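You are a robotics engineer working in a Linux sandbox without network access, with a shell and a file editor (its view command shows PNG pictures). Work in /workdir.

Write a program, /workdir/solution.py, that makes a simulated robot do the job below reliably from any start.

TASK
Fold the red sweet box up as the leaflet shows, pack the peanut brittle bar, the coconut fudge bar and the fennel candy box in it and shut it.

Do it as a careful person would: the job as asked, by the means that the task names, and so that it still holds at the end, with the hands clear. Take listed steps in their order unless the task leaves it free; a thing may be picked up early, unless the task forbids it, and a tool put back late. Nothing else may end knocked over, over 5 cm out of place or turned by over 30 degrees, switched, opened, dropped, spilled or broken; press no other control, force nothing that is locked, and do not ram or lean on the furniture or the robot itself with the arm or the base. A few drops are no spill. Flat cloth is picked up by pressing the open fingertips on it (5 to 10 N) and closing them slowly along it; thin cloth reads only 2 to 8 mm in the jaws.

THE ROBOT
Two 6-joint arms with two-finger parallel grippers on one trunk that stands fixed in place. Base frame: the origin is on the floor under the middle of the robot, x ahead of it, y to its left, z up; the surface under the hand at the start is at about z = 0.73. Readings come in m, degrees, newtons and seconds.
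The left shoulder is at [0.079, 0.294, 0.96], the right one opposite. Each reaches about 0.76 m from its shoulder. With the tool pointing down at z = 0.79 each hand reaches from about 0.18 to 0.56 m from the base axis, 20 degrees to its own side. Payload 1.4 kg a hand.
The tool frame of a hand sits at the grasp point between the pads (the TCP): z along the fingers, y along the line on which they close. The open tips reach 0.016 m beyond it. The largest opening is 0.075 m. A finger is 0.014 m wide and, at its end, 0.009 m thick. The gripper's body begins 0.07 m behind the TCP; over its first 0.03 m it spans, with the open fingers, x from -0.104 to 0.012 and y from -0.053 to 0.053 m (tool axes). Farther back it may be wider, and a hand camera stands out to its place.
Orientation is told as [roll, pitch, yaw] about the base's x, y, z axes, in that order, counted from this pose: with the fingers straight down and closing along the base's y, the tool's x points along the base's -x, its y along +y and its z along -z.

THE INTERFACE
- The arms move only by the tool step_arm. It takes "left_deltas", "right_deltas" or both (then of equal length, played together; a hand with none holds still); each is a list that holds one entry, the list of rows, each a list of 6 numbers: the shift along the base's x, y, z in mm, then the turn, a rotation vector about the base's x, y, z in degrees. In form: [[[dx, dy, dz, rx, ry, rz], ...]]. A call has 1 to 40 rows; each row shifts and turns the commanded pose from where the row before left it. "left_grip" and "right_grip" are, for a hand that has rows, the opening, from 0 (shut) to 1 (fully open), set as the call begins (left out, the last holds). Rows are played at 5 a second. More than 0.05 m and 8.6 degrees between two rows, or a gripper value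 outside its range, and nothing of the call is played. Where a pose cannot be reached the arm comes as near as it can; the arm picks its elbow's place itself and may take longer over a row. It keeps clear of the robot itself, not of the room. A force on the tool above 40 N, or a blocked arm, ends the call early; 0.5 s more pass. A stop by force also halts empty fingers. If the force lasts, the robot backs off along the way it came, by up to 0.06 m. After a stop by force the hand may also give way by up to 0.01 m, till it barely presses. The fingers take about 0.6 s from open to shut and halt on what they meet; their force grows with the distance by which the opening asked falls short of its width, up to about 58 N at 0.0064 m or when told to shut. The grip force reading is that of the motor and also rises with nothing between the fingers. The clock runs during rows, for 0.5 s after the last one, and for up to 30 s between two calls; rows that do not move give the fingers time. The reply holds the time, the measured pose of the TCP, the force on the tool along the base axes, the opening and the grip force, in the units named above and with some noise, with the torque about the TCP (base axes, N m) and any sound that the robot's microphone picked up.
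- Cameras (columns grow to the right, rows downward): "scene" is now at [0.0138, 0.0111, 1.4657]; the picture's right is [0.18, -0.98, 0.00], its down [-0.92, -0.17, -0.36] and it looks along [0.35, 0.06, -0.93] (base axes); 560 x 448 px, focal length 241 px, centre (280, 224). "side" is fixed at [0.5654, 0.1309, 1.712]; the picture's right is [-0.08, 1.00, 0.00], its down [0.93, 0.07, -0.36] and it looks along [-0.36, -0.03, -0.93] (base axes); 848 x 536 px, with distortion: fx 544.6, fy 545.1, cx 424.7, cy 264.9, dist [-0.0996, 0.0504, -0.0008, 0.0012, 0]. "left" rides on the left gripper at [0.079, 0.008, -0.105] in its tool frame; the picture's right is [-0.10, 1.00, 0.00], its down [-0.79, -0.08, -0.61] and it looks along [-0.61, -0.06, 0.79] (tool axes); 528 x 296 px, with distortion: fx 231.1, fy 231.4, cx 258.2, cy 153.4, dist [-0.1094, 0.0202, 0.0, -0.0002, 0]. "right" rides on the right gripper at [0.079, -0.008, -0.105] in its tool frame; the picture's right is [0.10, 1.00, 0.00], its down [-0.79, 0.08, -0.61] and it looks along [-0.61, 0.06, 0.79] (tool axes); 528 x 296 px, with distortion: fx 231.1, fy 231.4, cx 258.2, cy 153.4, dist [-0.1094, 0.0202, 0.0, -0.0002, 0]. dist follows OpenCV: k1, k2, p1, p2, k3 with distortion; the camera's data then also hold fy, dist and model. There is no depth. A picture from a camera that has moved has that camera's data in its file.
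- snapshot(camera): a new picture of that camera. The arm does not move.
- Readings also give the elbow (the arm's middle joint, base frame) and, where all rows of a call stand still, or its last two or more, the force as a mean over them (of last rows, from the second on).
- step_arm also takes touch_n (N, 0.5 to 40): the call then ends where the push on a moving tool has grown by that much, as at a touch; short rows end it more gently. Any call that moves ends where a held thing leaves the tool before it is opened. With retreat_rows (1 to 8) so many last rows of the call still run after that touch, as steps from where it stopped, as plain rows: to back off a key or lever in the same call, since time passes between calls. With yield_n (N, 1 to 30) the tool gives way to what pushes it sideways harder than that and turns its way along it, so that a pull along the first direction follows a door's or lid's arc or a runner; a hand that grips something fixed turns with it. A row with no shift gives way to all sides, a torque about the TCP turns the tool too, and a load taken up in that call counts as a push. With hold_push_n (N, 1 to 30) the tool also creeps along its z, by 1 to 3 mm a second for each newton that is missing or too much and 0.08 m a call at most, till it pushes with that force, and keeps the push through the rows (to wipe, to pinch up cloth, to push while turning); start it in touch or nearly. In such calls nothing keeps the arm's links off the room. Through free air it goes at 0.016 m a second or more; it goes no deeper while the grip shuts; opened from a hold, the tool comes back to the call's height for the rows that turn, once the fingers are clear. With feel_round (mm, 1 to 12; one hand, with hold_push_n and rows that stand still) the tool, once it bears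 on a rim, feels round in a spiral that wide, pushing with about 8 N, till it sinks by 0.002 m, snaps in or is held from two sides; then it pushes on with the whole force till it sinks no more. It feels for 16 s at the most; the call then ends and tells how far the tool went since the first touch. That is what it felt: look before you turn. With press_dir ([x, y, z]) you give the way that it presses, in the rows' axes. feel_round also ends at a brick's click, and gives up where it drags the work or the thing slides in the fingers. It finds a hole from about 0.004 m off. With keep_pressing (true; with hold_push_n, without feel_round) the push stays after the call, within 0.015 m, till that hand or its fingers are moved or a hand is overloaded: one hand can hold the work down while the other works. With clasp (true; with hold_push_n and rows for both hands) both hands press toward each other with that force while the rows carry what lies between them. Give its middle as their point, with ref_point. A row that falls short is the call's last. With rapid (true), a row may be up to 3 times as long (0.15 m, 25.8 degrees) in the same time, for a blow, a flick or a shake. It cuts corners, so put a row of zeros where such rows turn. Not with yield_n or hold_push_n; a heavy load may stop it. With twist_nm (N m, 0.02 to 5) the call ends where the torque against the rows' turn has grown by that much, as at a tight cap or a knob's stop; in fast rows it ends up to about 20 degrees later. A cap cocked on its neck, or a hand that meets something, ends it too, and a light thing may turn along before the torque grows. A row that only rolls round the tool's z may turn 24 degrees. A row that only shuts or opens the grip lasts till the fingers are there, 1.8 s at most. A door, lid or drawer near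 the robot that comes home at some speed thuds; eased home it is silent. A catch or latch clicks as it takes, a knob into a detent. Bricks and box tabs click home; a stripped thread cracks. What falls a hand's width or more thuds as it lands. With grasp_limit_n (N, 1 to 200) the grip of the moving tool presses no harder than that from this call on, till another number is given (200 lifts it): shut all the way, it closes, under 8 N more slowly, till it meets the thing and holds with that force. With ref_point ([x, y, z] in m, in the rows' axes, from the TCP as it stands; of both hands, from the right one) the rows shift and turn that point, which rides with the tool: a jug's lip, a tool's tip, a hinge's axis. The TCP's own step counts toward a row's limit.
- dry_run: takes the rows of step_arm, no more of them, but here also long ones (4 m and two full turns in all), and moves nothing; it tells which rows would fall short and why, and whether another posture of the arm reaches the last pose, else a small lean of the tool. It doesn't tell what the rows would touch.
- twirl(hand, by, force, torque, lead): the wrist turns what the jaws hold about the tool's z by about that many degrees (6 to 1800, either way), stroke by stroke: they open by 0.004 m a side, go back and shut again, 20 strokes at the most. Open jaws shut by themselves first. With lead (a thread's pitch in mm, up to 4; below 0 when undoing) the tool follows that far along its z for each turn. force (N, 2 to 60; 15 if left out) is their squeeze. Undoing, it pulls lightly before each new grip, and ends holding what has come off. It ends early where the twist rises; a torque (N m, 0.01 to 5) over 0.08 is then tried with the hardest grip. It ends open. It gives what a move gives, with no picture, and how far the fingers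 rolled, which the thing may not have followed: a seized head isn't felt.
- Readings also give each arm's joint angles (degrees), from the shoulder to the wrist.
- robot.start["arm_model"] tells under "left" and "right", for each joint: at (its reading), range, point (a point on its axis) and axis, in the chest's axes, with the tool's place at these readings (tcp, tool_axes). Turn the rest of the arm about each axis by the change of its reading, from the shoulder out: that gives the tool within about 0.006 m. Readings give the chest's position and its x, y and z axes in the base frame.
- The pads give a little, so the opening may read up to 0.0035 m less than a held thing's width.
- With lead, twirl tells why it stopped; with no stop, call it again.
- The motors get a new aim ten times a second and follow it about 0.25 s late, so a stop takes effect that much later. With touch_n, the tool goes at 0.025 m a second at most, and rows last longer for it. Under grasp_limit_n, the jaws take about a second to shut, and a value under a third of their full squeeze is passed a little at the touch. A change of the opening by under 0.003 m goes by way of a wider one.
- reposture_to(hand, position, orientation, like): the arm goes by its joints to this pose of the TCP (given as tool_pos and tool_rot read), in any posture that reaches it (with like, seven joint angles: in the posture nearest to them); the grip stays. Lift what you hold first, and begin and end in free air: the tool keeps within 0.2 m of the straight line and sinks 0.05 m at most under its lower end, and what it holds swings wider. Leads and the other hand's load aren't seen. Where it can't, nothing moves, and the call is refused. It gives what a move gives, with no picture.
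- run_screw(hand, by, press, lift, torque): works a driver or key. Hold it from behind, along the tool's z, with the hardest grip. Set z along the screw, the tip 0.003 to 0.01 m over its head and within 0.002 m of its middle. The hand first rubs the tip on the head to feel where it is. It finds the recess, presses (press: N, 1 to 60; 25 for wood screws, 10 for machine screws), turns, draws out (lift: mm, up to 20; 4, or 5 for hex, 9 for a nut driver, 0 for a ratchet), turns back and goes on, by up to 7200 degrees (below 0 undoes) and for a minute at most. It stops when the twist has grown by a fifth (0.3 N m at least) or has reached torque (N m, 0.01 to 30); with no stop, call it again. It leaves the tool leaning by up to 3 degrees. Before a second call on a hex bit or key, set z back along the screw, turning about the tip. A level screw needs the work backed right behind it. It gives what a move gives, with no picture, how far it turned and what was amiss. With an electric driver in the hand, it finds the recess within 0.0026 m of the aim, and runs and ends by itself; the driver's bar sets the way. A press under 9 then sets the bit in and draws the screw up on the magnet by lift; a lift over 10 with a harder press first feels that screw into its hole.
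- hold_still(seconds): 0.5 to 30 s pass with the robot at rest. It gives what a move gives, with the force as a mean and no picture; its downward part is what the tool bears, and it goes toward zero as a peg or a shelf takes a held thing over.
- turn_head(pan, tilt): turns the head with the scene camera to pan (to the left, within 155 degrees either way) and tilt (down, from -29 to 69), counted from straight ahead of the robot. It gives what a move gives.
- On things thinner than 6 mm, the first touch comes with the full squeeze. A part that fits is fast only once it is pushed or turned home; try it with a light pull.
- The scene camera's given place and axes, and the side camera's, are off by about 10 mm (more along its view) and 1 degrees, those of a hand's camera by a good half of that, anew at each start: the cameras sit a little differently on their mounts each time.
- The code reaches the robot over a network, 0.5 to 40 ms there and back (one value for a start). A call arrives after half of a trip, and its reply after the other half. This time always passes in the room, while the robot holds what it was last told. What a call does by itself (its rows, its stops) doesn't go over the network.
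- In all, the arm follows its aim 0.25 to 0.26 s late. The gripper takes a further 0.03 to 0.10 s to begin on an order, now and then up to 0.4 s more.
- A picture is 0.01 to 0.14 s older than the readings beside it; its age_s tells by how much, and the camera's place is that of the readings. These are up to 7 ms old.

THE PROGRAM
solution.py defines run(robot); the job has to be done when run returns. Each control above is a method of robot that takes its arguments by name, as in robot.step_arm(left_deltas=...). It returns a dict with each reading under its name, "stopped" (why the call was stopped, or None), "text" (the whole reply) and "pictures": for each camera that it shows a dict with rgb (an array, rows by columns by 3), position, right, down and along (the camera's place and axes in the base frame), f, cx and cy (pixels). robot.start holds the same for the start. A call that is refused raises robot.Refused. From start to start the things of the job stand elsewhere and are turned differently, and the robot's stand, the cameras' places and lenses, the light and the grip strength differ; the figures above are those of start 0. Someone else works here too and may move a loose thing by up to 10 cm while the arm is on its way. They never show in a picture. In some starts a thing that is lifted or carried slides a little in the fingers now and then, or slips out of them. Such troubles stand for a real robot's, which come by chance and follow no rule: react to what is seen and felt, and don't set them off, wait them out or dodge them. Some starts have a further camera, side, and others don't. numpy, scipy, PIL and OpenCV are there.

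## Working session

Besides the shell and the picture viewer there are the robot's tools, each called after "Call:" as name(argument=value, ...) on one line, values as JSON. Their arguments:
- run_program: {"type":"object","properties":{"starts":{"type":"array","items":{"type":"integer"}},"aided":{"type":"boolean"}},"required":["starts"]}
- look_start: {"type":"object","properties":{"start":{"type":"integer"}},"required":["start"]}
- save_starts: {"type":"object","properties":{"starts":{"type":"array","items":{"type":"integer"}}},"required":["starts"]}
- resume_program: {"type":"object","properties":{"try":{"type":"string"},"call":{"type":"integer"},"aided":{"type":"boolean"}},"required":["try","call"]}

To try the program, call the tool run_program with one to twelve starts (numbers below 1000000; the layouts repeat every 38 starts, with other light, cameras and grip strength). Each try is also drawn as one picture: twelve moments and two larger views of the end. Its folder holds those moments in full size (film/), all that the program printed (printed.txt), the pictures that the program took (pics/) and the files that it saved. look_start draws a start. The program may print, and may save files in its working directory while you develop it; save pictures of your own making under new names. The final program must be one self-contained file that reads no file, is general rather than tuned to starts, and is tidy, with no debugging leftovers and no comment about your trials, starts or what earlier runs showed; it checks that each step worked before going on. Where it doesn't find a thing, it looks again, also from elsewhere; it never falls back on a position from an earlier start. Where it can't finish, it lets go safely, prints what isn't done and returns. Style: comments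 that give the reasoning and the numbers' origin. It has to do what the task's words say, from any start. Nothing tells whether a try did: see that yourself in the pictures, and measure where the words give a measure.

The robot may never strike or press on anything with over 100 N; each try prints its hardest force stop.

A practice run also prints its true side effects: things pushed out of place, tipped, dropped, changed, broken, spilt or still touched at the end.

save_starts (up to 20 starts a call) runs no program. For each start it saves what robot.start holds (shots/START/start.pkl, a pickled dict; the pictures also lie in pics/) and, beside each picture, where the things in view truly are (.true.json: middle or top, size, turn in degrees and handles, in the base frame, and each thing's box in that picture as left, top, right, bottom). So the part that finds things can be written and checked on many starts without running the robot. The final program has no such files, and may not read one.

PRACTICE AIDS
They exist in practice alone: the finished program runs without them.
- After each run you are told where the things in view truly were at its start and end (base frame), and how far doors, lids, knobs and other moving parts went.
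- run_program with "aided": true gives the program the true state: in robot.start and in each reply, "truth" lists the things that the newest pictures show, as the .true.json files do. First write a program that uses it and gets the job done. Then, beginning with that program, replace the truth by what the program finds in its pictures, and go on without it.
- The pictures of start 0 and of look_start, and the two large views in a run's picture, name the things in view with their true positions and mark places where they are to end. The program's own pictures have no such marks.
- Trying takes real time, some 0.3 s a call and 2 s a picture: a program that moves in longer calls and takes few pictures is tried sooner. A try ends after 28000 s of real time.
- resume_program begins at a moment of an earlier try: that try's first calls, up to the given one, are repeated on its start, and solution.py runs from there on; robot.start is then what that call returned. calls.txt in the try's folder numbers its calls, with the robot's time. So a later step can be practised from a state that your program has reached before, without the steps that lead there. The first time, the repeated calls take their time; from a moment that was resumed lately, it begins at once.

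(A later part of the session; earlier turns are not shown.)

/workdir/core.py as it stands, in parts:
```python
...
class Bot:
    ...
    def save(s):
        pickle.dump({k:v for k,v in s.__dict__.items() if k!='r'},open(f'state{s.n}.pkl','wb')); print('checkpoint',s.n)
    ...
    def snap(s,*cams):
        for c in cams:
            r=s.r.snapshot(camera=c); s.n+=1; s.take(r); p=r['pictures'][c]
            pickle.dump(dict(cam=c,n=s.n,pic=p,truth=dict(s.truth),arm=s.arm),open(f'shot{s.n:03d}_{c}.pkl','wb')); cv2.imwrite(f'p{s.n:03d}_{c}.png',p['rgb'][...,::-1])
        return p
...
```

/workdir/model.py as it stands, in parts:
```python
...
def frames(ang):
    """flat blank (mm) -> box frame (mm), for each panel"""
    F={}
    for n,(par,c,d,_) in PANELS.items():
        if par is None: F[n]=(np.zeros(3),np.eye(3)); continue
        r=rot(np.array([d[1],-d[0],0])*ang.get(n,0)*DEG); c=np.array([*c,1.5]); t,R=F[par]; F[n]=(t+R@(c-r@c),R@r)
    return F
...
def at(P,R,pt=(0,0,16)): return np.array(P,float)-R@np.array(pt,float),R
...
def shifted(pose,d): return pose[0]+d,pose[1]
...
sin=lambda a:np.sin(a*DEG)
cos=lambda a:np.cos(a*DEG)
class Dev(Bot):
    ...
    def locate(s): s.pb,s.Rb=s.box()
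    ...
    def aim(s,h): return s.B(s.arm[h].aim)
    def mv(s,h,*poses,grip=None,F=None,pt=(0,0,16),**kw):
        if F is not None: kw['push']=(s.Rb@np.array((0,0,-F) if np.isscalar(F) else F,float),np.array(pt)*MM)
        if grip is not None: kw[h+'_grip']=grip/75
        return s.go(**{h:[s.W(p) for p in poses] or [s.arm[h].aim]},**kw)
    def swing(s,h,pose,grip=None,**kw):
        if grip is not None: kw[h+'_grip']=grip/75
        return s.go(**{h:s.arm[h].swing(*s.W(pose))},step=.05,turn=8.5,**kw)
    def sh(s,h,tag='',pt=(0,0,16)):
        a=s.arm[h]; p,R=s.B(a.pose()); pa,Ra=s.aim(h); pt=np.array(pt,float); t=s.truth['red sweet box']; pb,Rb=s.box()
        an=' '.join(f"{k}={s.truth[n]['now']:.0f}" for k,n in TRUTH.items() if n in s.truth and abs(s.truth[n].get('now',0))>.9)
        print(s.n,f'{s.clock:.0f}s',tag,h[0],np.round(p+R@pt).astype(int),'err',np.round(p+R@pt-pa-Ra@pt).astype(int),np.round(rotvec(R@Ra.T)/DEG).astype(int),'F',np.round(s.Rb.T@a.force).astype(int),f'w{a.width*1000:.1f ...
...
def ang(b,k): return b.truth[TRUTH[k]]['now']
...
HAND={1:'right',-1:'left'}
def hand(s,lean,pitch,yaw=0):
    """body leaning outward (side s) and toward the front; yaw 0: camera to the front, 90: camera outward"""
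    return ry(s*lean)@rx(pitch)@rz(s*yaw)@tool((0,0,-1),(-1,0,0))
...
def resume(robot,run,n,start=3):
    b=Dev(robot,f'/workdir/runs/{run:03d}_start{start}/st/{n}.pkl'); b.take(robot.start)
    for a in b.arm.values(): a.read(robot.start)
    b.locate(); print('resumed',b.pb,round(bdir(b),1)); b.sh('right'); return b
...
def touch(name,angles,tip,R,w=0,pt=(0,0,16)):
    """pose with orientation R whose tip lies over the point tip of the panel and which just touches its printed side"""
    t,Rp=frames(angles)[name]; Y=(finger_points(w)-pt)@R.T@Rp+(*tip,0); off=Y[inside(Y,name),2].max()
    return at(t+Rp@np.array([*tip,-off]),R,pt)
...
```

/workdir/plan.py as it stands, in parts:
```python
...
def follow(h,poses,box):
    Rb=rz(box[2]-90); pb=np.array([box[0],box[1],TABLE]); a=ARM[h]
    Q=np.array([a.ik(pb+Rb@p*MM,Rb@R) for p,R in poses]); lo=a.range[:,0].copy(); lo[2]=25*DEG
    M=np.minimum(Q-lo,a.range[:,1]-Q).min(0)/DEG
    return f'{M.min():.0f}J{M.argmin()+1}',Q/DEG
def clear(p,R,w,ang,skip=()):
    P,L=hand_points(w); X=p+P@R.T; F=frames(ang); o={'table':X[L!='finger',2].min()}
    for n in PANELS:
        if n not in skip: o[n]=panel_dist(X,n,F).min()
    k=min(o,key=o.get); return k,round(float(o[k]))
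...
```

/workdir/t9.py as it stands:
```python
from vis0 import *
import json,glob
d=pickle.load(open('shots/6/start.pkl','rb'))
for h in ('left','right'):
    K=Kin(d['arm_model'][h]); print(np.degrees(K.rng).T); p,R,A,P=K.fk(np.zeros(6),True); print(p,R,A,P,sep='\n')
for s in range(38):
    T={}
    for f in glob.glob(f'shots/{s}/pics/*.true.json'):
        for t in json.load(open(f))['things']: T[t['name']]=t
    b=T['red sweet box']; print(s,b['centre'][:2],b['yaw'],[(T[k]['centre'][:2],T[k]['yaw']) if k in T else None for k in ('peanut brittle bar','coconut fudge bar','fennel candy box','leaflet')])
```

View /workdir/start0/pics/000_side.png

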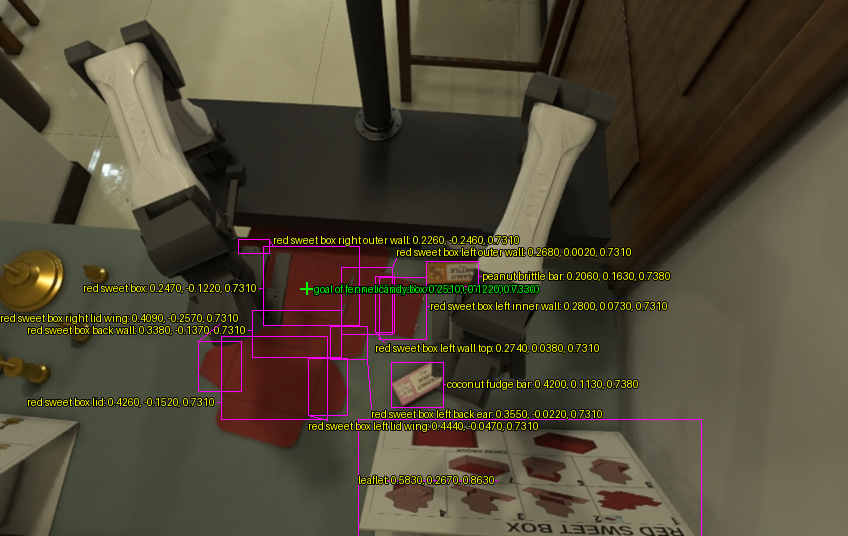

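```bash
cd /workdir; cat plan.py feas.py dp.py; python3 t9.py; ls runs | tail -5; ls runs/060_start3; cat runs/060_start3/printed.txt | tail -20
```

```text
from model import *
d=pickle.load(open('/workdir/shots/3/start.pkl','rb')); ARM={h:Arm(h,d) for h in ('left','right')}
def follow(h,poses,box):
    Rb=rz(box[2]-90); pb=np.array([box[0],box[1],TABLE]); a=ARM[h]
    Q=np.array([a.ik(pb+Rb@p*MM,Rb@R) for p,R in poses]); lo=a.range[:,0].copy(); lo[2]=25*DEG
    M=np.minimum(Q-lo,a.range[:,1]-Q).min(0)/DEG
    return f'{M.min():.0f}J{M.argmin()+1}',Q/DEG
def clear(p,R,w,ang,skip=()):
    P,L=hand_points(w); X=p+P@R.T; F=frames(ang); o={'table':X[L!='finger',2].min()}
    for n in PANELS:
        if n not in skip: o[n]=panel_dist(X,n,F).min()
    k=min(o,key=o.get); return k,round(float(o[k]))
from scipy.spatial import cKDTree
def gap(a,b,wa=0,wb=0):
    A=a[0]+hand_points(wa)[0]@a[1].T; B=b[0]+hand_points(wb)[0]@b[1].T
    return round(float(cKDTree(A).query(B)[0].min()))
from plan import *
LO=np.array([-148,-88,25,-88,2,-118.]); HI=np.array([173,118,175,88,178,118.])
def ikv(h,p,R):
    sg=1 if h=='right' else -1; x,y,z=R[...,0],R[...,1],R[...,2]; w=p-.044*x-.1663*z-(.06,-.3*sg,.96); b=np.arctan2(w[...,1],w[...,0]); o=0*b
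    r=np.stack([np.cos(b),np.sin(b),o],-1); l=np.stack([-np.sin(b),np.cos(b),o],-1); dot=lambda a,b:(a*b).sum(-1)
    th=np.arctan2(dot(z,r),z[...,2])%(2*np.pi); e1=np.cos(th)[...,None]*r-np.stack([o,o,np.sin(th)],-1); u0=np.hypot(w[...,0],w[...,1])-.02-.074*np.sin(th); u1=w[...,2]-.074*np.cos(th)
    a,f=.264,np.hypot(.06,.245); c=(u0*u0+u1*u1-a*a-f*f)/(2*a*f); e=np.arccos(np.clip(c,-1,1)); q2=np.arctan2(u0,u1)-np.arctan2(f*np.sin(e),a+f*np.cos(e)); q3=e+np.arctan2(.06,.245)
    return np.stack([sg*b,q2,np.where(c<1,q3,-c),th-q2-q3,np.arccos(np.clip(sg*dot(z,l),-1,1)),sg*np.arctan2(-dot(e1,y),dot(e1,x))],-1)/DEG
SPH=np.array([(-45,0,-85,58),(-45,0,-125,52),(-44,0,-166,52),(75,0,-115,28),(0,0,5,12),(-25,0,-40,35)],float)*MM
def beam(p,R):
    c=p[...,None,:]+np.einsum('...ij,kj->...ki',R,SPH[:,:3]); e=np.maximum((-1,-.42,.825)-c,c-(.165,.42,.9))
    return (np.linalg.norm(np.maximum(e,0),axis=-1)+np.minimum(e.max(-1),0)-SPH[:,3]).min(-1)/MM
def score(h,poses,X,Y,D):
    X,Y,D=np.broadcast_arrays(*[np.asarray(v,float) for v in (X,Y,D)]); a=(D-90)*DEG; o=0*a
    Rb=np.stack([np.stack([np.cos(a),-np.sin(a),o],-1),np.stack([np.sin(a),np.cos(a),o],-1),np.stack([o,o,o+1],-1)],-2); pb=np.stack([X,Y,o+TABLE],-1); M=[]
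    for p,R in poses:
        P=pb+Rb@(p*MM); Rw=Rb@R; q=ikv(h,P,Rw); M.append(np.concatenate([np.minimum(q-LO,HI-q),beam(P,Rw)[...,None]/2],-1))
    M=np.min(M,0); return M.min(-1),M.argmin(-1)
def table(h,poses,xs=(.32,.36,.40,.44,.48),ys=(-.2,-.1,0),ds=(-60,-45,-30,-15,0,15,30),tag=''):
    print(tag,h,'| cols: dir',ds,'for y',ys)
    for x in xs:
        s=f'{x:.2f}'
        for y in ys:
            m,k=score(h,poses,x,y,np.array(ds)); s+=' |'+''.join(f'{a:3.0f}' if a>=1 else '  '+'abcdefB'[b] for a,b in zip(m,k))
        print(s)
def pinch(panel,ang,tip,pitch,flip=1,s=(0,1),out=(1,0)):
    """hand in the panel's plane; s = in-plane direction to the free edge, leaning by pitch toward out"""
    z=-(cos(pitch)*np.array([*s,0.])+sin(pitch)*np.array([*out,0.]))
    return on(panel,ang,(*tip,1.5),z,(0,0,flip))
from feas import *
import itertools
def fine_points(w):
    P,L=hand_points(w); Q=[]
    prof=np.array([(16,-5,6,9),(8,-11,6,9),(0,-19,6,9),(-13,-30,6,9),(-26,-41,6,13),(-40,-52,6,19),(-55,-65,6,19)],float)
    for z in np.arange(16,-56,-4.):
        x0,x1,t=[np.interp(-z,-prof[:,0],prof[:,i]) for i in (1,2,3)]
        for s in (1,-1):
            for x in np.linspace(x0,x1,int((x1-x0)/7)+2):
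                for y in ((0,t) if w>3 else (t,)): Q.append((x,s*(w/2+y),z))
    return np.array(Q),P[L!='finger']
def dist(X,names,F):
    sh=X.shape[:-1]; X=X.reshape(-1,3); return np.min([panel_dist(X,n,F) for n in names],0).reshape(sh)
def margins(h,p,R,box):
    Rb=rz(box[2]-90); P=np.array([box[0],box[1],TABLE])+p@Rb.T*MM; Rw=Rb@R; q=ikv(h,P,Rw)
    return np.minimum(np.minimum(q-LO,HI-q).min(-1),beam(P,Rw)/2)
MX=np.diag([-1.,1,1]); MT=np.diag([1.,-1,1])
def mirrored(p,R): return p*(-1,1,1),MX@R@MT
def best_path(costs,Rs,wt=.15):
    D=np.arccos(np.clip((np.einsum('aij,bij->ab',Rs,Rs)-1)/2,-1,1))/DEG; D=wt*D*D/20
    acc=costs[0]; back=[]
    for c in costs[1:]:
        T=acc[:,None]+D; back.append(T.argmin(0)); acc=T.min(0)+c
    k=[acc.argmin()]
    for b in back[::-1]: k.append(b[k[-1]])
    return k[::-1]
[[-148.  -88.    2.  -88.    2. -118.]
 [ 173.  118.  175.   88.  178.  118.]]
[0.0641 0.1337 1.543 ]
[[ 1.      0.0001  0.0001]
 [ 0.0001 -0.     -1.    ]
 [-0.0001  1.     -0.    ]]
[[ 0.      0.     -1.    ]
 [-0.0001  1.      0.    ]
 [-0.0001  1.      0.    ]
 [-0.0001  1.     -0.    ]
 [-1.     -0.0001  0.0001]
 [-0.0001  1.      0.0001]]
[[ 0.06    0.3     0.9191]
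 [ 0.08    0.2999  0.96  ]
 [ 0.08    0.3     1.224 ]
 [ 0.02    0.3     1.469 ]
 [-0.0195  0.3001  1.543 ]
 [ 0.0201  0.2647  1.543 ]]
[[-148.  -88.    2.  -88.    2. -118.]
 [ 173.  118.  175.   88.  178.  118.]]
[ 0.0639 -0.1337  1.543 ]
[[ 1.      0.0001 -0.0001]
 [ 0.0001  0.      1.    ]
 [ 0.0001 -1.      0.    ]]
[[ 0.      0.      1.    ]
 [-0.0001  1.      0.    ]
 [-0.0001  1.      0.    ]
 [-0.0001  1.      0.    ]
 [ 1.      0.0001  0.    ]
 [-0.0001  1.      0.    ]]
[[ 0.06   -0.3     0.9191]
 [ 0.08   -0.3     0.96  ]
 [ 0.0799 -0.3     1.224 ]
 [ 0.0199 -0.2999  1.469 ]
 [-0.0196 -0.3     1.543 ]
 [ 0.0199 -0.2647  1.543 ]]
0 [0.247, -0.122] -100.0 [([0.206, 0.163], -84.0), ([0.42, 0.113], -56.0), ([0.379, 0.225], -71.0), ([0.583, 0.267], -88.0)]
1 [0.456, -0.069] -76.0 [([0.261, 0.199], -105.0), ([0.339, 0.389], -101.0), ([0.439, 0.285], -140.0), None]
2 [0.505, -0.052] 159.0 [([0.349, 0.366], -34.0), ([0.272, 0.193], -114.0), ([0.436, 0.214], -57.0), None]
3 [0.414, -0.085] -94.0 [([0.222, 0.152], 72.0), ([0.377, 0.342], -89.0), ([0.375, 0.215], -135.0), None]
4 [0.403, -0.138] -89.0 [([0.308, 0.374], -29.0), ([0.289, 0.129], -121.0), ([0.478, 0.231], 145.0), ([0.653, 0.242], -88.0)]
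5 [0.512, -0.105] 142.0 [([0.492, 0.216], -2.0), ([0.337, 0.238], -100.0), ([0.318, 0.126], 65.0), None]
6 [0.402, -0.125] -92.0 [([0.309, 0.16], -101.0), ([0.414, 0.204], -159.0), ([0.538, 0.208], 126.0), None]
7 [0.343, -0.135] -91.0 [([0.203, 0.191], -147.0), ([0.346, 0.244], 168.0), ([0.417, 0.146], 170.0), None]
8 [0.321, -0.199] -71.0 [([0.262, 0.305], -120.0), ([0.265, 0.11], -81.0), ([0.393, 0.089], -32.0), ([0.632, 0.225], -93.0)]
9 [0.312, -0.024] -103.0 [([0.349, 0.37], -179.0), ([0.375, 0.249], 128.0), ([0.477, 0.155], 179.0), None]
10 [0.431, -0.156] -144.0 [([0.542, 0.28], 39.0), ([0.462, 0.151], 154.0), ([0.372, 0.057], -1.0), None]
11 [0.453, -0.064] -142.0 [([0.55, 0.183], -80.0), ([0.39, 0.297], 84.0), ([0.354, 0.189], 141.0), None]
12 [0.436, 0.049] -121.0 [([0.407, 0.45], 22.0), ([0.398, 0.278], 0.0), ([0.527, 0.331], 124.0), None]
13 [0.435, -0.162] -104.0 [([0.354, 0.42], 77.0), ([0.488, 0.166], 13.0), ([0.345, 0.15], 67.0), None]
14 [0.41, -0.115] -84.0 [([0.358, 0.211], 171.0), ([0.449, 0.366], 180.0), ([0.485, 0.216], 179.0), None]
15 [0.394, -0.178] -111.0 [([0.336, 0.118], -60.0), ([0.312, 0.346], -136.0), ([0.424, 0.242], 156.0), None]
16 [0.456, 0.156] -46.0 [([0.291, 0.381], -171.0), ([0.228, 0.497], 135.0), ([0.454, 0.404], -91.0), ([0.451, 0.634], -47.0)]
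17 [0.245, -0.218] -114.0 [([0.264, 0.109], 169.0), ([0.261, 0.292], -45.0), ([0.369, 0.167], -100.0), ([0.594, 0.259], -91.0)]
18 [0.356, -0.171] -120.0 [([0.268, 0.302], -105.0), ([0.267, 0.169], 51.0), ([0.382, 0.156], 67.0), ([0.57, 0.258], -96.0)]
19 [0.317, -0.093] -103.0 [([0.324, 0.267], 98.0), ([0.315, 0.374], 20.0), ([0.46, 0.127], 134.0), ([0.631, 0.262], -95.0)]
20 [0.444, -0.146] -87.0 [([0.378, 0.353], 159.0), ([0.24, 0.274], 48.0), ([0.28, 0.082], 91.0), ([0.639, 0.305], -90.0)]
21 [0.3, -0.134] -103.0 [([0.227, 0.296], -37.0), ([0.391, 0.133], 146.0), ([0.354, 0.319], 103.0), None]
22 [0.444, 0.16] -60.0 [([0.255, 0.281], 128.0), ([0.234, 0.476], 177.0), ([0.427, 0.433], -23.0), ([0.475, 0.637], -44.0)]
23 [0.423, -0.038] 140.0 [([0.302, 0.228], 75.0), ([0.418, 0.206], -140.0), ([0.541, 0.126], 113.0), None]
24 [0.355, -0.199] -99.0 [([0.247, 0.108], 180.0), ([0.408, 0.137], -114.0), ([0.3, 0.302], -102.0), None]
25 [0.342, -0.135] -98.0 [([0.292, 0.246], 41.0), ([0.424, 0.168], -54.0), ([0.529, 0.174], 152.0), ([0.689, 0.255], -90.0)]
26 [0.446, -0.172] -117.0 [([0.496, 0.246], 90.0), ([0.623, 0.054], -163.0), ([0.385, 0.083], 30.0), None]
27 [0.411, -0.138] -109.0 [([0.473, 0.325], -18.0), ([0.377, 0.281], -87.0), ([0.525, 0.228], -170.0), None]
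28 [0.311, -0.212] 145.0 [([0.482, 0.038], 17.0), ([0.561, 0.132], 156.0), ([0.566, -0.027], 131.0), None]
29 [0.422, -0.118] -94.0 [([0.376, 0.279], -89.0), ([0.517, 0.198], -96.0), ([0.589, 0.071], 132.0), None]
30 [0.321, -0.125] -105.0 [([0.39, 0.217], 142.0), ([0.514, 0.274], -136.0), ([0.498, 0.118], 114.0), None]
31 [0.321, -0.17] -142.0 [([0.554, -0.147], 176.0), ([0.441, 0.083], 27.0), ([0.644, 0.014], -79.0), None]
32 [0.33, -0.122] -118.0 [([0.329, 0.147], 38.0), ([0.455, 0.272], -111.0), ([0.442, 0.161], 31.0), None]
33 [0.365, -0.169] -90.0 [([0.238, 0.175], 135.0), ([0.355, 0.248], 115.0), ([0.454, 0.126], -75.0), None]
34 [0.357, -0.248] -130.0 [([0.554, 0.152], 41.0), ([0.472, 0.006], 157.0), ([0.643, 0.044], 167.0), None]
35 [0.249, -0.147] -88.0 [([0.268, 0.307], 127.0), ([0.386, 0.229], 60.0), ([0.346, 0.09], -142.0), None]
36 [0.453, -0.186] -111.0 [([0.4, 0.227], 3.0), ([0.508, 0.149], -158.0), ([0.574, 0.288], 82.0), None]
37 [0.399, -0.08] -84.0 [([0.466, 0.299], -151.0), ([0.385, 0.192], 8.0), ([0.536, 0.144], 111.0), None]
056_start3
057_start3
058_start3
059_start3
060_start3
calls.txt
film
film.png
p137_side.png
p142_side.png
pics
printed.txt
shot137_side.pkl
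shot142_side.pkl
solution.py
st
state129.pkl
state141.pkl
resumed [ 0.41 -0.11  0.73] -1.1
123 240s  r [192   0  32] err [0 0 0] [ 0 -1  0] F [-1 -4  2] w1.7/59 front=71 back=63 fearR=99 bearR=99 topR=7 innerR=39 wingR=-1 fearL=-1 bearL=-1 | box [0 0 1] 0.0 0
124 244s side 92 108 r [ 80   1 113] err [3 1 2] [ 0 -2  0] F [ 5 -3 -1] w1.7/60 front=71 back=63 fearR=99 bearR=99 outerR=89 innerR=20 wingR=-1 fearL=-1 bearL=-1 outerL=1 | box [0 0 2] -0.2 0
126 256s side 56 76 r [141   1 103] err [-1  1  3] [ 0 -1  1] F [-2  1  0] w1.7/60 front=71 back=63 fearR=99 bearR=99 outerR=57 innerR=20 wingR=-1 fearL=-1 bearL=-1 | box [0 0 2] -0.1 0
129 259s free r [194 -23 140] err [ 2 -1  2] [ 0 -1  1] F [-2 -5 -2] w23.9/0 front=71 back=63 fearR=99 bearR=99 outerR=50 innerR=21 wingR=-1 fearL=-1 bearL=-1 | box [0 0 1] -0.1 0
checkpoint 129
131 262s at r [162 -12  94] err [-1 -2  2] [ 0 -1  1] F [ 4  4 -2] w43.8/0 front=71 back=63 fearR=99 bearR=99 outerR=50 innerR=21 wingR=-1 fearL=-1 bearL=-1 | box [1 0 1] 0.0 0
132 265s roll (92, 3, 35, 35) r [ 68 -13 109] err [ 0 -3  0] [ 0 -1  1] F [ 2  2 -1] w43.8/0 front=71 back=63 fearR=100 bearR=99 outerR=93 topR=4 innerR=31 wingR=-1 fearL=-1 bearL=-1 | box [1 0 1] -0.1 0
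133 266s roll (93, 20, 45, 30) r [ 48 -13  92] err [-1 -3  1] [ 0 -1  1] F [ 2 -2  5] w43.7/0 front=71 back=63 fearR=114 bearR=106 outerR=97 topR=11 innerR=46 wingR=-1 fearL=-1 bearL=-1 | box [1 0 1] -0.1 0
134 268s roll (92, 50, 48, 22) r [ 45 -13  86] err [ 6 -3 -3] [ 0 -2  0] F [ 1 -1  1] w43.7/0 front=70 back=63 fearR=120 bearR=109 outerR=98 topR=13 innerR=52 wingR=-1 fearL=-1 bearL=-1 | box [1 0 1] -0.1 0
135 269s roll (91, 72, 50, 10) r [ 43 -14  73] err [13 -4 -5] [-1 -4  0] F [ 2 -4  3] w44.1/0 front=70 back=63 fearR=120 bearR=109 outerR=98 topR=14 innerR=70 wingR=-1 fearL=-1 bearL=-1 | box [1 0 1] -0.1 0
136 271s down r [ 46 -14  59] err [-6 -4 27] [0 2 2] F [ 2 -5 23] w44.1/0 front=70 back=63 fearR=113 bearR=105 outerR=97 topR=15 innerR=92 wingR=-1 fearL=-1 bearL=-1 | box [1 0 1] -0.1 0
138 273s 12 r [ 76 -12  59] err [-14  -2  27] [-1  4  0] F [ 1 -3 15] w30.3/60 front=68 back=63 fearR=97 bearR=96 outerR=93 topR=-4 innerR=119 wingR=-1 fearL=-1 bearL=-1 | box [1 0 1] -0.1 0
139 274s shut r [ 79 -13  58] err [-11  -3  26] [-1  3  0] F [ 1 -5 20] w25.1/60 front=68 back=63 fearR=90 bearR=90 outerR=90 topR=3 innerR=119 wingR=-1 bearL=-1 | box [1 1 1] -0.1 0
140 276s open r [78 -9 55] err [-12   1  23] [0 3 1] F [ 0 -5 17] w32.2/10 front=68 back=63 fearR=90 bearR=90 outerR=90 topR=9 innerR=114 wingR=-1 bearL=-1 | box [1 1 1] 0.1 0
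141 277s free r [ 88 -24 101] err [-2  1  4] [0 0 1] F [ 0  1 -2] w30.1/0 front=68 back=63 fearR=89 bearR=89 outerR=72 topR=3 innerR=76 wingR=-1 bearL=-1 | box [1 1 1] -0.1 0
checkpoint 141
```

```bash
cd /workdir; cat >> model.py <<'E'
def roll(b,s,w=72,y=-5,pit=15):
    h=HAND[s]; n='R' if s>0 else 'L'; o,t,i=[ang(b,k+n) for k in ('outer','top','inner')]; TP=(0,s*w/2,16)
    P=lambda o,t,i,l,r=42:touch('inner'+n,{'outer'+n:o,'top'+n:t,'inner'+n:i},(s*(165.1+r),y),hand(s,l,pit,0),w,TP)
    def go(K0,K1,F,tag):
        K0,K1=np.array(K0,float),np.array(K1,float); a=K1[:3].sum(); b.mv(h,*[P(*(K0+(K1-K0)*t)) for t in np.linspace(0,1,5)[1:]],F=F*np.array([-s*sin(a),0,cos(a)]),pt=TP,step=.012); b.sh(h,tag,TP)
    K=[(o,t,i,32),(90,3,35,30),(92,8,60,25),(92,14,85,18),(91,20,108,8)]
    p=P(*K[0]); b.swing(h,shifted(p,(s*25,0,30)),grip=w); b.mv(h,shifted(p,(s*12,0,0)),p,step=.015); b.sh(h,'at',TP)
    for K0,K1,F in zip(K,K[1:],(2,3,3.5,3.5)): go(K0,K1,F,f'roll {K1}')
    b.snap('side')
    C=lambda z:at((s*90,y,z),hand(s,0,pit,0))
    b.mv(h,C(38),grip=45,F=2,step=.004,grasp_limit_n=200); b.sh(h,'45',(0,0,16))
    b.mv(h,C(33),grip=25,F=2,step=.004); b.sh(h,'25',(0,0,16))
    r=b.mv(h,C(30),grip=0,F=0,wait=4); b.sh(h,'shut'); print(r['text'][-400:]); b.snap('side')
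    b.mv(h,grip=30,wait=3); b.sh(h,'open'); b.mv(h,shifted(b.aim(h),(0,-15,65)),step=.015); b.sh(h,'free'); b.locate()
E
cat > solution.py <<'E'
import sys; sys.path.insert(0,'/workdir')
from model import *
@guard
def run(robot):
    b=resume(robot,60,129)
    roll(b,1); b.save(); b.snap('side')
E
cat > t24.py <<'E'
from plan import *
s=1;n='R';w=72;TP=(0,s*w/2,16)
for o,t,i,l in [(50,0,21,32),(90,3,35,30),(92,8,60,25),(92,14,85,18),(91,20,108,8)]:
    A={'outerR':o,'topR':t,'innerR':i,'front':80,'back':80,'fearR':92,'bearR':92}
    p,R=touch('innerR',A,(207,-5),hand(s,l,15,0),w,TP)
    print(np.round(p+R@TP),np.round(p+R@(0,-s*w/2,16)),clear(p,R,w,A,('innerR',)),follow('right',[(p,R)],(.41,-.11,-1))[0])
E
python3 t24.py
```

```text
[163.  -5.  93.] [224.  -5.  55.] ('topR', 40) 54J5
[ 72.  -5. 110.] [134.  -5.  74.] ('topR', 39) 55J3
[52. -5. 90.] [117.  -5.  60.] ('flap', 19) 54J3
[47. -5. 68.] [116.  -5.  46.] ('wingR', 11) 54J3
[56. -5. 48.] [127.  -5.  38.] ('wingR', 10) 56J3
```

Call:
resume_program(try="runs/060_start3", call=129, aided=true)

```text
start 3: the program ran to its end; ended at 277 s after 13 calls; force stops 0; side effects: sweet box is still touched; sweet box right inner is still touched; picture: runs/061_start3/film.png
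truly, at the start (base frame, m): red sweet box middle [0.414, -0.085, 0.731], turned -94.0 degrees; peanut brittle bar middle [0.222, 0.152, 0.738], turned 72.0 degrees; red sweet box inside top [0.418, -0.085, 0.733], turned -94.0 degrees; coconut fudge bar middle [0.377, 0.342, 0.738], turned -89.0 degrees; fennel candy box middle [0.375, 0.215, 0.739], turned -135.0 degrees; red sweet box front wall middle [0.323, -0.079, 0.731], turned to 0.0 degrees (shut 90.0, open 0.0); red sweet box right front ear middle [0.316, -0.195, 0.731], turned to -0.0 degrees (shut 90.0, open 0.0); red sweet box left front ear middle [0.332, 0.037, 0.731], turned to -0.0 degrees (shut 90.0, open 0.0); red sweet box right outer wall middle [0.405, -0.211, 0.731], turned to -0.0 degrees (shut 90.0, open 0.0); red sweet box left outer wall middle [0.422, 0.041, 0.731], turned to -0.0 degrees (shut 90.0, open 0.0); red sweet box right wall top middle [0.403, -0.246, 0.731], turned to 0.0 degrees (shut 90.0, open 0.0); red sweet box back wall middle [0.505, -0.091, 0.731], turned to -0.0 degrees (shut 90.0, open 0.0); red sweet box left wall top middle [0.425, 0.077, 0.731], turned to 0.0 degrees (shut 90.0, open 0.0); red sweet box right inner wall middle [0.4, -0.282, 0.731], turned to 0.0 degrees (shut 90.0, open 0.0); red sweet box right back ear middle [0.496, -0.207, 0.731], turned to 0.0 degrees (shut 90.0, open 0.0); red sweet box left back ear middle [0.512, 0.025, 0.731], turned to 0.0 degrees (shut 90.0, open 0.0)
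truly, at the end (base frame, m): red sweet box middle [0.41, -0.113, 0.731], turned -90.0 degrees; peanut brittle bar middle [0.222, 0.152, 0.738], turned 72.0 degrees; red sweet box inside top [0.414, -0.113, 0.733], turned -90.0 degrees; coconut fudge bar middle [0.377, 0.342, 0.738], turned -89.0 degrees; fennel candy box middle [0.375, 0.215, 0.739], turned -135.0 degrees; red sweet box right inner wall middle [0.409, -0.197, 0.81], turned to 86.0 degrees (shut 90.0, open 0.0); red sweet box left outer wall middle [0.41, 0.013, 0.732], turned to 0.3 degrees (shut 90.0, open 0.0); red sweet box right wall top middle [0.409, -0.226, 0.797], turned to 4.2 degrees (shut 90.0, open 0.0); red sweet box right front ear middle [0.365, -0.202, 0.77], turned to 90.0 degrees (shut 90.0, open 0.0); red sweet box right outer wall middle [0.409, -0.216, 0.763], turned to 72.4 degrees (shut 90.0, open 0.0); red sweet box left front ear middle [0.341, 0.004, 0.761], turned to -0.9 degrees (shut 90.0, open 0.0); red sweet box left back ear middle [0.483, 0.003, 0.759], turned to -1.0 degrees (shut 90.0, open 0.0); red sweet box left wall top middle [0.411, 0.049, 0.732], turned to 1.1 degrees (shut 90.0, open 0.0); red sweet box right back ear middle [0.458, -0.203, 0.771], turned to 89.9 degrees (shut 90.0, open 0.0); red sweet box front wall middle [0.34, -0.112, 0.762], turned to 70.6 degrees (shut 90.0, open 0.0); red sweet box back wall middle [0.483, -0.113, 0.761], turned to 64.3 degrees (shut 90.0, open 0.0)
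truly, parts that move: red sweet box front wall turns from 90 (shut) to 0 (open) degrees: 0 at the start, 0 to 71 on the way, 70.6 at the end; red sweet box right front ear turns from 90 (shut) to 0 (open) degrees: -0 at the start, -0 to 106 on the way, 90 at the end; red sweet box left front ear turns from 90 (shut) to 0 (open) degrees: -0 at the start, -1 to -0 on the way, -0.9 at the end; red sweet box right outer wall turns from 90 (shut) to 0 (open) degrees: -0 at the start, -0 to 95.3 on the way, 72.4 at the end; red sweet box left outer wall turns from 90 (shut) to 0 (open) degrees: -0 at the start, -0 to 1.1 on the way, 0.3 at the end; red sweet box right wall top turns from 90 (shut) to 0 (open) degrees: 0 at the start, -0.4 to 13.1 on the way, 4.2 at the end; red sweet box back wall turns from 90 (shut) to 0 (open) degrees: -0 at the start, -0 to 64.3 on the way, 64.3 at the end; red sweet box left wall top turns from 90 (shut) to 0 (open) degrees: 0 at the start, 0 to 1.1 on the way, 1.1 at the end
resumed [ 0.41 -0.11  0.73] -1.2
129 259s  r [192 -23 140] err [2 0 1] [ 0 -1  1] F [-2 -3 -2] w24.0/0 front=71 back=63 fearR=99 bearR=99 outerR=50 innerR=21 wingR=-1 fearL=-1 bearL=-1 | box [0 0 1] 0.0 0
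131 262s at r [162  -7  95] err [-1 -2  2] [ 0 -1  1] F [ 2  3 -2] w72.0/0 front=71 back=63 fearR=99 bearR=99 outerR=50 innerR=21 wingR=-1 fearL=-1 bearL=-1 | box [0 0 1] 0.0 0
132 265s roll (90, 3, 35, 30) r [ 71  -7 110] err [-1 -2  0] [ 0 -1  1] F [1 5 0] w72.0/0 front=71 back=63 fearR=99 bearR=99 outerR=93 topR=3 innerR=28 wingR=-1 fearL=-1 bearL=-1 | box [0 0 1] -0.1 0
133 266s roll (92, 8, 60, 25) r [49 -8 90] err [-2 -3  0] [ 0 -1  1] F [1 0 3] w72.1/0 front=71 back=63 fearR=106 bearR=101 outerR=95 topR=12 innerR=50 wingR=-1 fearL=-1 bearL=-1 | box [0 0 1] -0.1 0
134 268s roll (92, 14, 85, 18) r [49 -8 63] err [ 1 -3 -5] [-1 -2  1] F [0 2 1] w72.1/1 front=71 back=63 fearR=100 bearR=99 outerR=93 topR=13 innerR=92 wingR=-1 fearL=-1 bearL=-1 | box [0 0 1] -0.1 0
135 269s roll (91, 20, 108, 8) r [50 -8 58] err [-6 -3  9] [-1  1  1] F [ 0 -5  7] w72.3/2 front=71 back=64 fearR=106 bearR=101 outerR=95 topR=10 innerR=101 wingR=-1 fearL=-1 bearL=-1 | box [0 0 1] -0.1 0
137 270s 45 r [74 -7 54] err [-16  -2  16] [0 3 2] F [ 2 -6 12] w45.3/0 front=71 back=64 fearR=102 bearR=98 outerR=94 topR=9 innerR=107 wingR=-1 fearL=-1 bearL=-1 | box [0 0 1] -0.1 0
138 271s 25 r [76 -7 54] err [-14  -2  21] [0 2 1] F [ 1 -2 19] w31.7/39 front=70 back=64 fearR=90 bearR=90 outerR=90 topR=8 innerR=116 wingR=-1 fearL=-1 bearL=-1 | box [0 0 1] -0.1 0
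139 273s shut r [77 -7 54] err [-13  -2  24] [0 2 1] F [ 2 -3 19] w29.6/60 front=70 back=64 fearR=90 bearR=90 outerR=90 topR=11 innerR=115 wingR=-1 fearL=-1 bearL=-1 | box [0 0 1] -0.1 0
rce: [-4.26, -1.83, 18.31]
right_torque: [0.51, 0.17, -0.1]
right_gripper_width: 0.0296
right_finger_force: 60.1
right_joint angles: [17.6, 23.8, 0.0, 119.0, 20.2, 93.0, 19.3]
right_elbow: [0.1804, -0.2601, 1.2013]
right joints allow a turn about the tool's z of: [100.0, -140.0]
chest position: [-0.0006, -0.0001, 0.9599]
chest axes: [[1.0, 0.0, 0.0007], [0.0, 1.0, -0.0001], [-0.0007, 0.0001, 1.0]]
141 275s open r [76 -3 50] err [-14   2  20] [0 3 1] F [-1 -2 16] w34.5/36 front=71 back=64 fearR=90 bearR=90 outerR=90 topR=13 innerR=114 wingR=-1 bearL=-1 | box [0 0 1] -0.1 0
STOPPED 142 stopped in row 5 (right hand): the held thing left the tool; the commanded pose is now the measured one
ABORT
```

```bash
cd /workdir; ls runs/061_start3 runs/061_start3/film; cat mont.py; python3 - <<'E'
import cv2,numpy as np
ims=[cv2.imread(f'/workdir/runs/061_start3/p{n}_side.png') for n in (136,140)]
print(ims[0].shape)
cv2.imwrite('/workdir/v/m.png',np.hstack(ims))
E
```

```text
runs/061_start3:
calls.txt
film
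film.png
p136_side.png
p140_side.png
pics
printed.txt
shot136_side.pkl
shot140_side.pkl
solution.py
st

runs/061_start3/film:
00_239s.png
01_239s.png
02_253s.png
03_253s.png
04_253s.png
05_253s.png
06_268s.png
07_268s.png
08_268s.png
09_268s.png
10_277s.png
11_277s.png
import sys
from PIL import Image, ImageDraw
def mont(files,out,cols=3,scale=1.0,rot=False):
    ims=[Image.open(f).convert('RGB') for f in files]
    if rot: ims=[i.rotate(180) for i in ims]
    ims=[i.resize((int(i.width*scale),int(i.height*scale)),Image.LANCZOS) for i in ims]
    w=max(i.width for i in ims);h=max(i.height for i in ims)
    rows=(len(ims)+cols-1)//cols
    W=Image.new('RGB',(w*cols,h*rows))
    for k,i in enumerate(ims):
        ImageDraw.Draw(i).text((3,3),files[k].split('/')[-1],fill=(255,255,0))
        W.paste(i,((k%cols)*w,(k//cols)*h))
    W.save(out)
if __name__=='__main__':
    out,cols,scale,rot=sys.argv[1:5]
    mont(sys.argv[5:],out,int(cols),float(scale),rot=='1')
(536, 848, 3)
```

View /workdir/runs/061_start3/film.png

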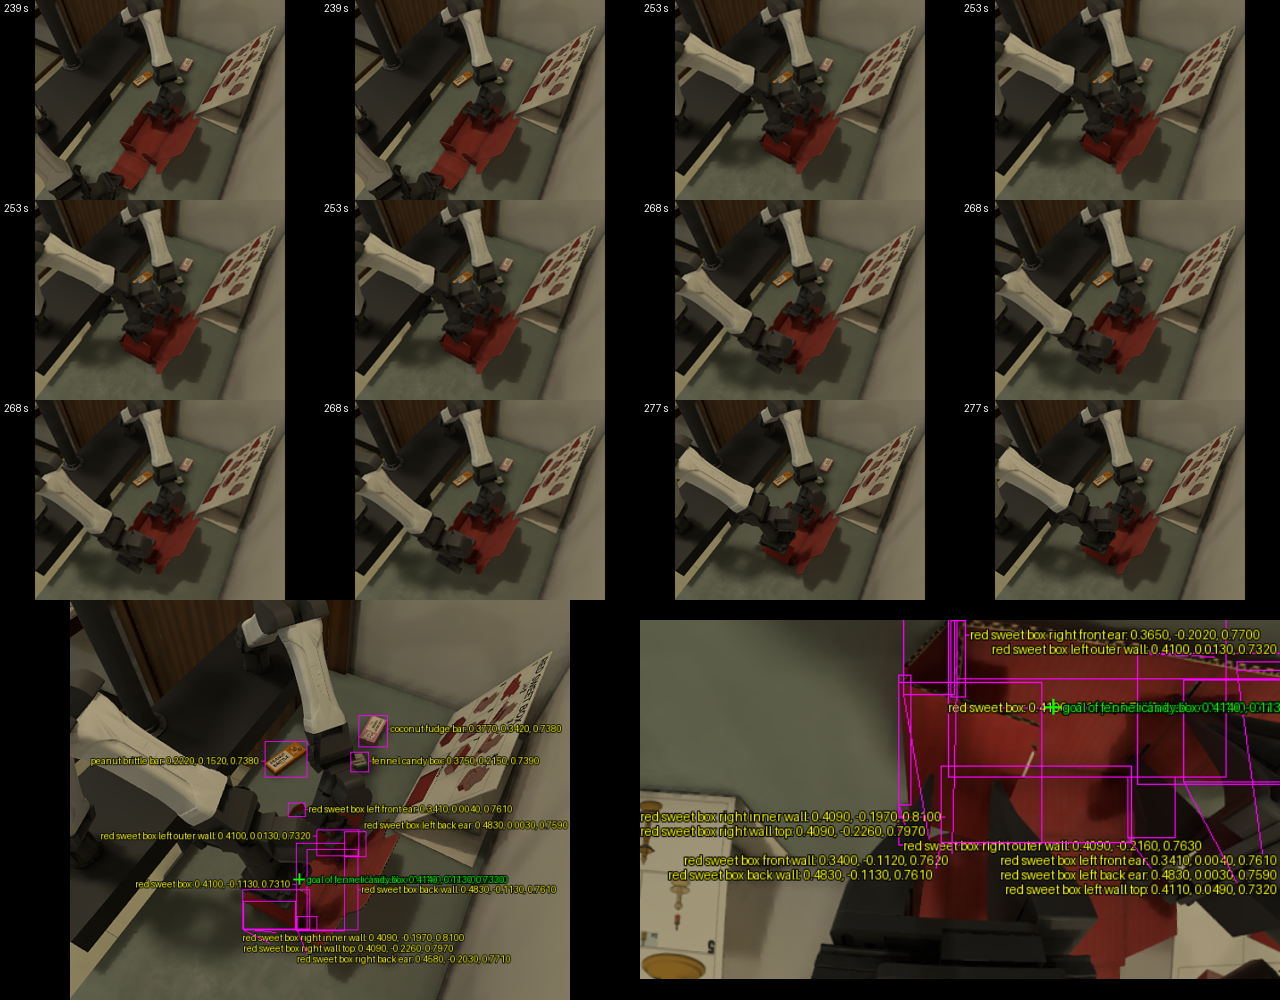

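```bash
cd /workdir
cat >> model.py <<'E'
def earpinch(s,e,th,a=90,u=40,v=42,pit=38,lean=0):
    wall='back' if e>0 else 'front'; name=wall[0]+'ear'+('R' if s>0 else 'L'); T,R=frames({wall:th,name:a})[name]
    return at(T+R@np.array([s*(89.9+u),e*(59+v),1.5]),hand(s,lean,pit,0))
def dress(b,s,e,keep=False):
    h=HAND[s]; wall='back' if e>0 else 'front'; name=wall[0]+'ear'+('R' if s>0 else 'L'); th,a=ang(b,wall),ang(b,name)
    P=lambda t,a:earpinch(s,e,t,a,pit=40 if e>0 else 20)
    b.swing(h,shifted(P(th,a),(0,0,35)),grip=24); b.mv(h,P(th,a),step=.012); b.mv(h,grip=0,grasp_limit_n=15,wait=3); b.sh(h,'ear shut')
    b.mv(h,*[P(th+(93-th)*t,a+(88-a)*t) for t in np.linspace(0,1,6)[1:]],F=3,step=.008); b.sh(h,'upright')
    if keep: return
    b.mv(h,P(86,88),F=0); b.mv(h,grip=24,wait=2); b.mv(h,shifted(b.aim(h),(0,-10,40))); b.sh(h,'free')
E
cat > solution.py <<'E'
import sys; sys.path.insert(0,'/workdir')
from model import *
@guard
def run(robot):
    b=resume(robot,60,129); b.mv('right',shifted(b.aim('right'),(-30,-20,30)))
    dress(b,1,-1); dress(b,1,1); b.mv('right',shifted(b.aim('right'),(0,-20,40)),shifted(b.aim('right'),(100,-20,40))); b.save()
    b.lenient=True
    roll(b,1,y=-8,pit=28); b.save(); b.snap('side')
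E
cat > t24.py <<'E'
from plan import *
s=1;n='R';w=72;TP=(0,s*w/2,16)
for o,t,i,l in [(50,0,21,32),(90,3,35,30),(92,8,60,25),(92,14,85,18),(91,20,108,8)]:
    A={'outerR':o,'topR':t,'innerR':i,'front':80,'back':85,'fearR':92,'bearR':92}
    p,R=touch('innerR',A,(207,-8),hand(s,l,28,0),w,TP)
    print(np.round(p+R@TP),np.round(p+R@(0,-s*w/2,16)),clear(p,R,w,A,('innerR',)),follow('right',[(p,R)],(.41,-.11,-1))[0])
for e,th in ((-1,70),(-1,93),(1,63),(1,93)):
    A={'outerR':50,'innerR':21,'front':th if e<0 else 83,'back':th if e>0 else 63,'fearR':92,'bearR':92}
    p,R=earpinch(1,e,th,pit=40 if e>0 else 20); print(np.round(p+16*R[:,2]),clear(p,R,24,A,('fearR','bearR')),follow('right',[(p,R)],(.41,-.11,-1))[0])
E
python3 t24.py
```

```text
[163.  -8.  93.] [224.  -8.  54.] ('topR', 39) 44J3
[ 73.  -8. 111.] [135.  -8.  75.] ('topR', 39) 38J3
[52. -8. 92.] [117.  -8.  61.] ('outerR', 23) 38J3
[47. -8. 69.] [116.  -8.  47.] ('outerR', 22) 38J3
[55. -8. 49.] [126.  -8.  39.] ('wingR', 28) 40J3
[ 90. -36.  55.] ('outerR', 18) 46J3
[ 90. -17.  41.] ('outerR', 9) 50J3
[90. 42. 57.] ('innerR', 14) 42J3
[90. 17. 41.] ('lid', 7) 36J3
```

Call:
resume_program(try="runs/060_start3", call=129, aided=true)

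```text
start 3: the program ran to its end; ended at 297 s after 30 calls; force stops 0; side effects: sweet box is still touched; picture: runs/062_start3/film.png
truly, at the start (base frame, m): red sweet box middle [0.414, -0.085, 0.731], turned -94.0 degrees; peanut brittle bar middle [0.222, 0.152, 0.738], turned 72.0 degrees; red sweet box inside top [0.418, -0.085, 0.733], turned -94.0 degrees; coconut fudge bar middle [0.377, 0.342, 0.738], turned -89.0 degrees; fennel candy box middle [0.375, 0.215, 0.739], turned -135.0 degrees; red sweet box front wall middle [0.323, -0.079, 0.731], turned to 0.0 degrees (shut 90.0, open 0.0); red sweet box right front ear middle [0.316, -0.195, 0.731], turned to -0.0 degrees (shut 90.0, open 0.0); red sweet box left front ear middle [0.332, 0.037, 0.731], turned to -0.0 degrees (shut 90.0, open 0.0); red sweet box right outer wall middle [0.405, -0.211, 0.731], turned to -0.0 degrees (shut 90.0, open 0.0); red sweet box left outer wall middle [0.422, 0.041, 0.731], turned to -0.0 degrees (shut 90.0, open 0.0); red sweet box right wall top middle [0.403, -0.246, 0.731], turned to 0.0 degrees (shut 90.0, open 0.0); red sweet box back wall middle [0.505, -0.091, 0.731], turned to -0.0 degrees (shut 90.0, open 0.0); red sweet box left wall top middle [0.425, 0.077, 0.731], turned to 0.0 degrees (shut 90.0, open 0.0); red sweet box right inner wall middle [0.4, -0.282, 0.731], turned to 0.0 degrees (shut 90.0, open 0.0); red sweet box right back ear middle [0.496, -0.207, 0.731], turned to 0.0 degrees (shut 90.0, open 0.0); red sweet box left back ear middle [0.512, 0.025, 0.731], turned to 0.0 degrees (shut 90.0, open 0.0)
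truly, at the end (base frame, m): red sweet box middle [0.406, -0.112, 0.731], turned -92.0 degrees; peanut brittle bar middle [0.222, 0.152, 0.738], turned 72.0 degrees; red sweet box inside top [0.41, -0.112, 0.733], turned -92.0 degrees; coconut fudge bar middle [0.377, 0.342, 0.738], turned -89.0 degrees; fennel candy box middle [0.375, 0.215, 0.739], turned -135.0 degrees; red sweet box left outer wall middle [0.41, 0.014, 0.732], turned to 0.4 degrees (shut 90.0, open 0.0); red sweet box right inner wall middle [0.403, -0.223, 0.809], turned to 70.6 degrees (shut 90.0, open 0.0); red sweet box left back ear middle [0.475, 0.003, 0.762], turned to -1.0 degrees (shut 90.0, open 0.0); red sweet box left front ear middle [0.347, 0.006, 0.762], turned to -0.9 degrees (shut 90.0, open 0.0); red sweet box right wall top middle [0.402, -0.246, 0.786], turned to 18.3 degrees (shut 90.0, open 0.0); red sweet box right front ear middle [0.368, -0.2, 0.765], turned to 90.3 degrees (shut 90.0, open 0.0); red sweet box left wall top middle [0.411, 0.05, 0.732], turned to 0.1 degrees (shut 90.0, open 0.0); red sweet box right outer wall middle [0.403, -0.225, 0.757], turned to 51.7 degrees (shut 90.0, open 0.0); red sweet box right back ear middle [0.442, -0.203, 0.767], turned to 88.3 degrees (shut 90.0, open 0.0); red sweet box back wall middle [0.471, -0.114, 0.764], turned to 79.1 degrees (shut 90.0, open 0.0); red sweet box front wall middle [0.344, -0.11, 0.764], turned to 84.5 degrees (shut 90.0, open 0.0)
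truly, parts that move: red sweet box front wall turns from 90 (shut) to 0 (open) degrees: 0 at the start, 0 to 87.3 on the way, 84.5 at the end; red sweet box right front ear turns from 90 (shut) to 0 (open) degrees: -0 at the start, -0 to 99.1 on the way, 90.3 at the end; red sweet box left front ear turns from 90 (shut) to 0 (open) degrees: -0 at the start, -1 to -0 on the way, -0.9 at the end; red sweet box right outer wall turns from 90 (shut) to 0 (open) degrees: -0 at the start, -0 to 91 on the way, 51.7 at the end; red sweet box left outer wall turns from 90 (shut) to 0 (open) degrees: -0 at the start, -0 to 0.8 on the way, 0.4 at the end; red sweet box right wall top turns from 90 (shut) to 0 (open) degrees: 0 at the start, 0 to 39.1 on the way, 18.3 at the end; red sweet box back wall turns from 90 (shut) to 0 (open) degrees: -0 at the start, -0 to 79.2 on the way, 79.1 at the end; red sweet box left wall top turns from 90 (shut) to 0 (open) degrees: 0 at the start, 0 to 0.1 on the way, 0.1 at the end
fearR=90 bearR=90 outerR=49 innerR=21 wingR=-1 bearL=-1 | box [-1  0  1] -0.7 0
144 277s free r [92 12 90] err [ 1 -1  4] [ 0 -1  0] F [-1  3 -3] w24.6/0 front=84 back=77 fearR=90 bearR=89 outerR=49 innerR=21 wingR=-1 bearL=-1 | box [0 0 1] -0.7 0
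checkpoint 145
147 283s at r [166 -11  92] err [ 0 -3  1] [ 0 -1  1] F [ 2  3 -2] w71.3/0 front=84 back=77 fearR=90 bearR=89 outerR=48 innerR=21 wingR=-1 bearL=-1 | box [0 0 1] -0.7 0
148 286s roll (90, 3, 35, 30) r [ 72 -13 111] err [-1 -5  0] [ 0 -1  1] F [2 1 0] w71.2/0 front=84 back=77 fearR=90 bearR=90 outerR=90 topR=5 innerR=31 wingR=-1 bearL=-1 | box [0 0 1] -0.6 0
149 287s roll (92, 8, 60, 25) r [ 53 -12  89] err [ 1 -4 -3] [-1 -1  0] F [ 2 -1  3] w71.3/0 front=84 back=77 fearR=98 bearR=93 outerR=91 topR=14 innerR=58 wingR=-1 bearL=-1 | box [0 0 1] -0.6 0
150 288s roll (92, 14, 85, 18) r [ 51 -13  62] err [ 4 -5 -7] [-1 -3  0] F [ 2 -1  3] w71.3/0 front=84 back=77 fearR=98 bearR=93 outerR=91 topR=13 innerR=97 wingR=-1 bearL=-1 | box [0 0 1] -0.6 0
151 290s roll (91, 20, 108, 8) r [ 50 -11  53] err [-5 -3  4] [0 0 1] F [-1 -4  6] w71.8/2 front=84 back=77 fearR=98 bearR=94 outerR=89 topR=9 innerR=111 wingR=-1 bearL=-1 | box [0 0 1] -0.6 0
153 291s 45 r [75 -2 44] err [-15   6   6] [1 2 1] F [-1  0  3] w44.9/1 front=84 back=78 fearR=95 bearR=89 outerR=89 topR=8 innerR=122 wingR=-1 bearL=-1 | box [0 0 1] -0.6 0
154 292s 25 r [81 -2 43] err [-9  6 10] [2 0 1] F [-1 -2  9] w25.7/5 front=84 back=78 fearR=92 bearR=90 outerR=90 topR=21 innerR=126 wingR=-1 bearL=-1 | box [0 0 1] -0.6 0
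155 294s shut r [85 -2 43] err [-5  6 13] [ 2 -1  0] F [ 2 -2 11] w15.2/34 front=84 back=79 fearR=90 bearR=90 outerR=90 topR=39 innerR=125 wingR=-1 bearL=-1 | box [0 0 1] -0.6 0
ght_mean force: [-3.49, -1.57, 12.0]
right_torque: [0.45, 0.18, 0.1]
right_gripper_width: 0.0152
right_finger_force: 34.5
right_joint angles: [20.5, 18.1, 0.0, 135.2, -3.6, 101.0, 19.9]
right_elbow: [0.1573, -0.2652, 1.2105]
right joints allow a turn about the tool's z of: [100.0, -140.0]
chest position: [-0.0005, -0.0, 0.9598]
chest axes: [[1.0, 0.0, 0.0006], [0.0, 1.0, 0.0], [-0.0006, 0.0, 1.0]]
157 295s open r [82 -2 37] err [-8  6  7] [1 0 1] F [-2  0  4] w30.5/0 front=84 back=79 fearR=90 bearR=90 outerR=90 topR=31 innerR=120 wingR=-1 bearL=-1 | box [0 0 1] -0.6 0
158 297s free r [ 89 -22 100] err [-1  1  5] [ 0 -1  1] F [ 0  1 -2] w30.4/0 front=84 back=79 fearR=90 bearR=88 outerR=52 topR=18 innerR=71 wingR=-1 bearL=-1 | box [0 0 1] -0.5 0
checkpoint 158
```

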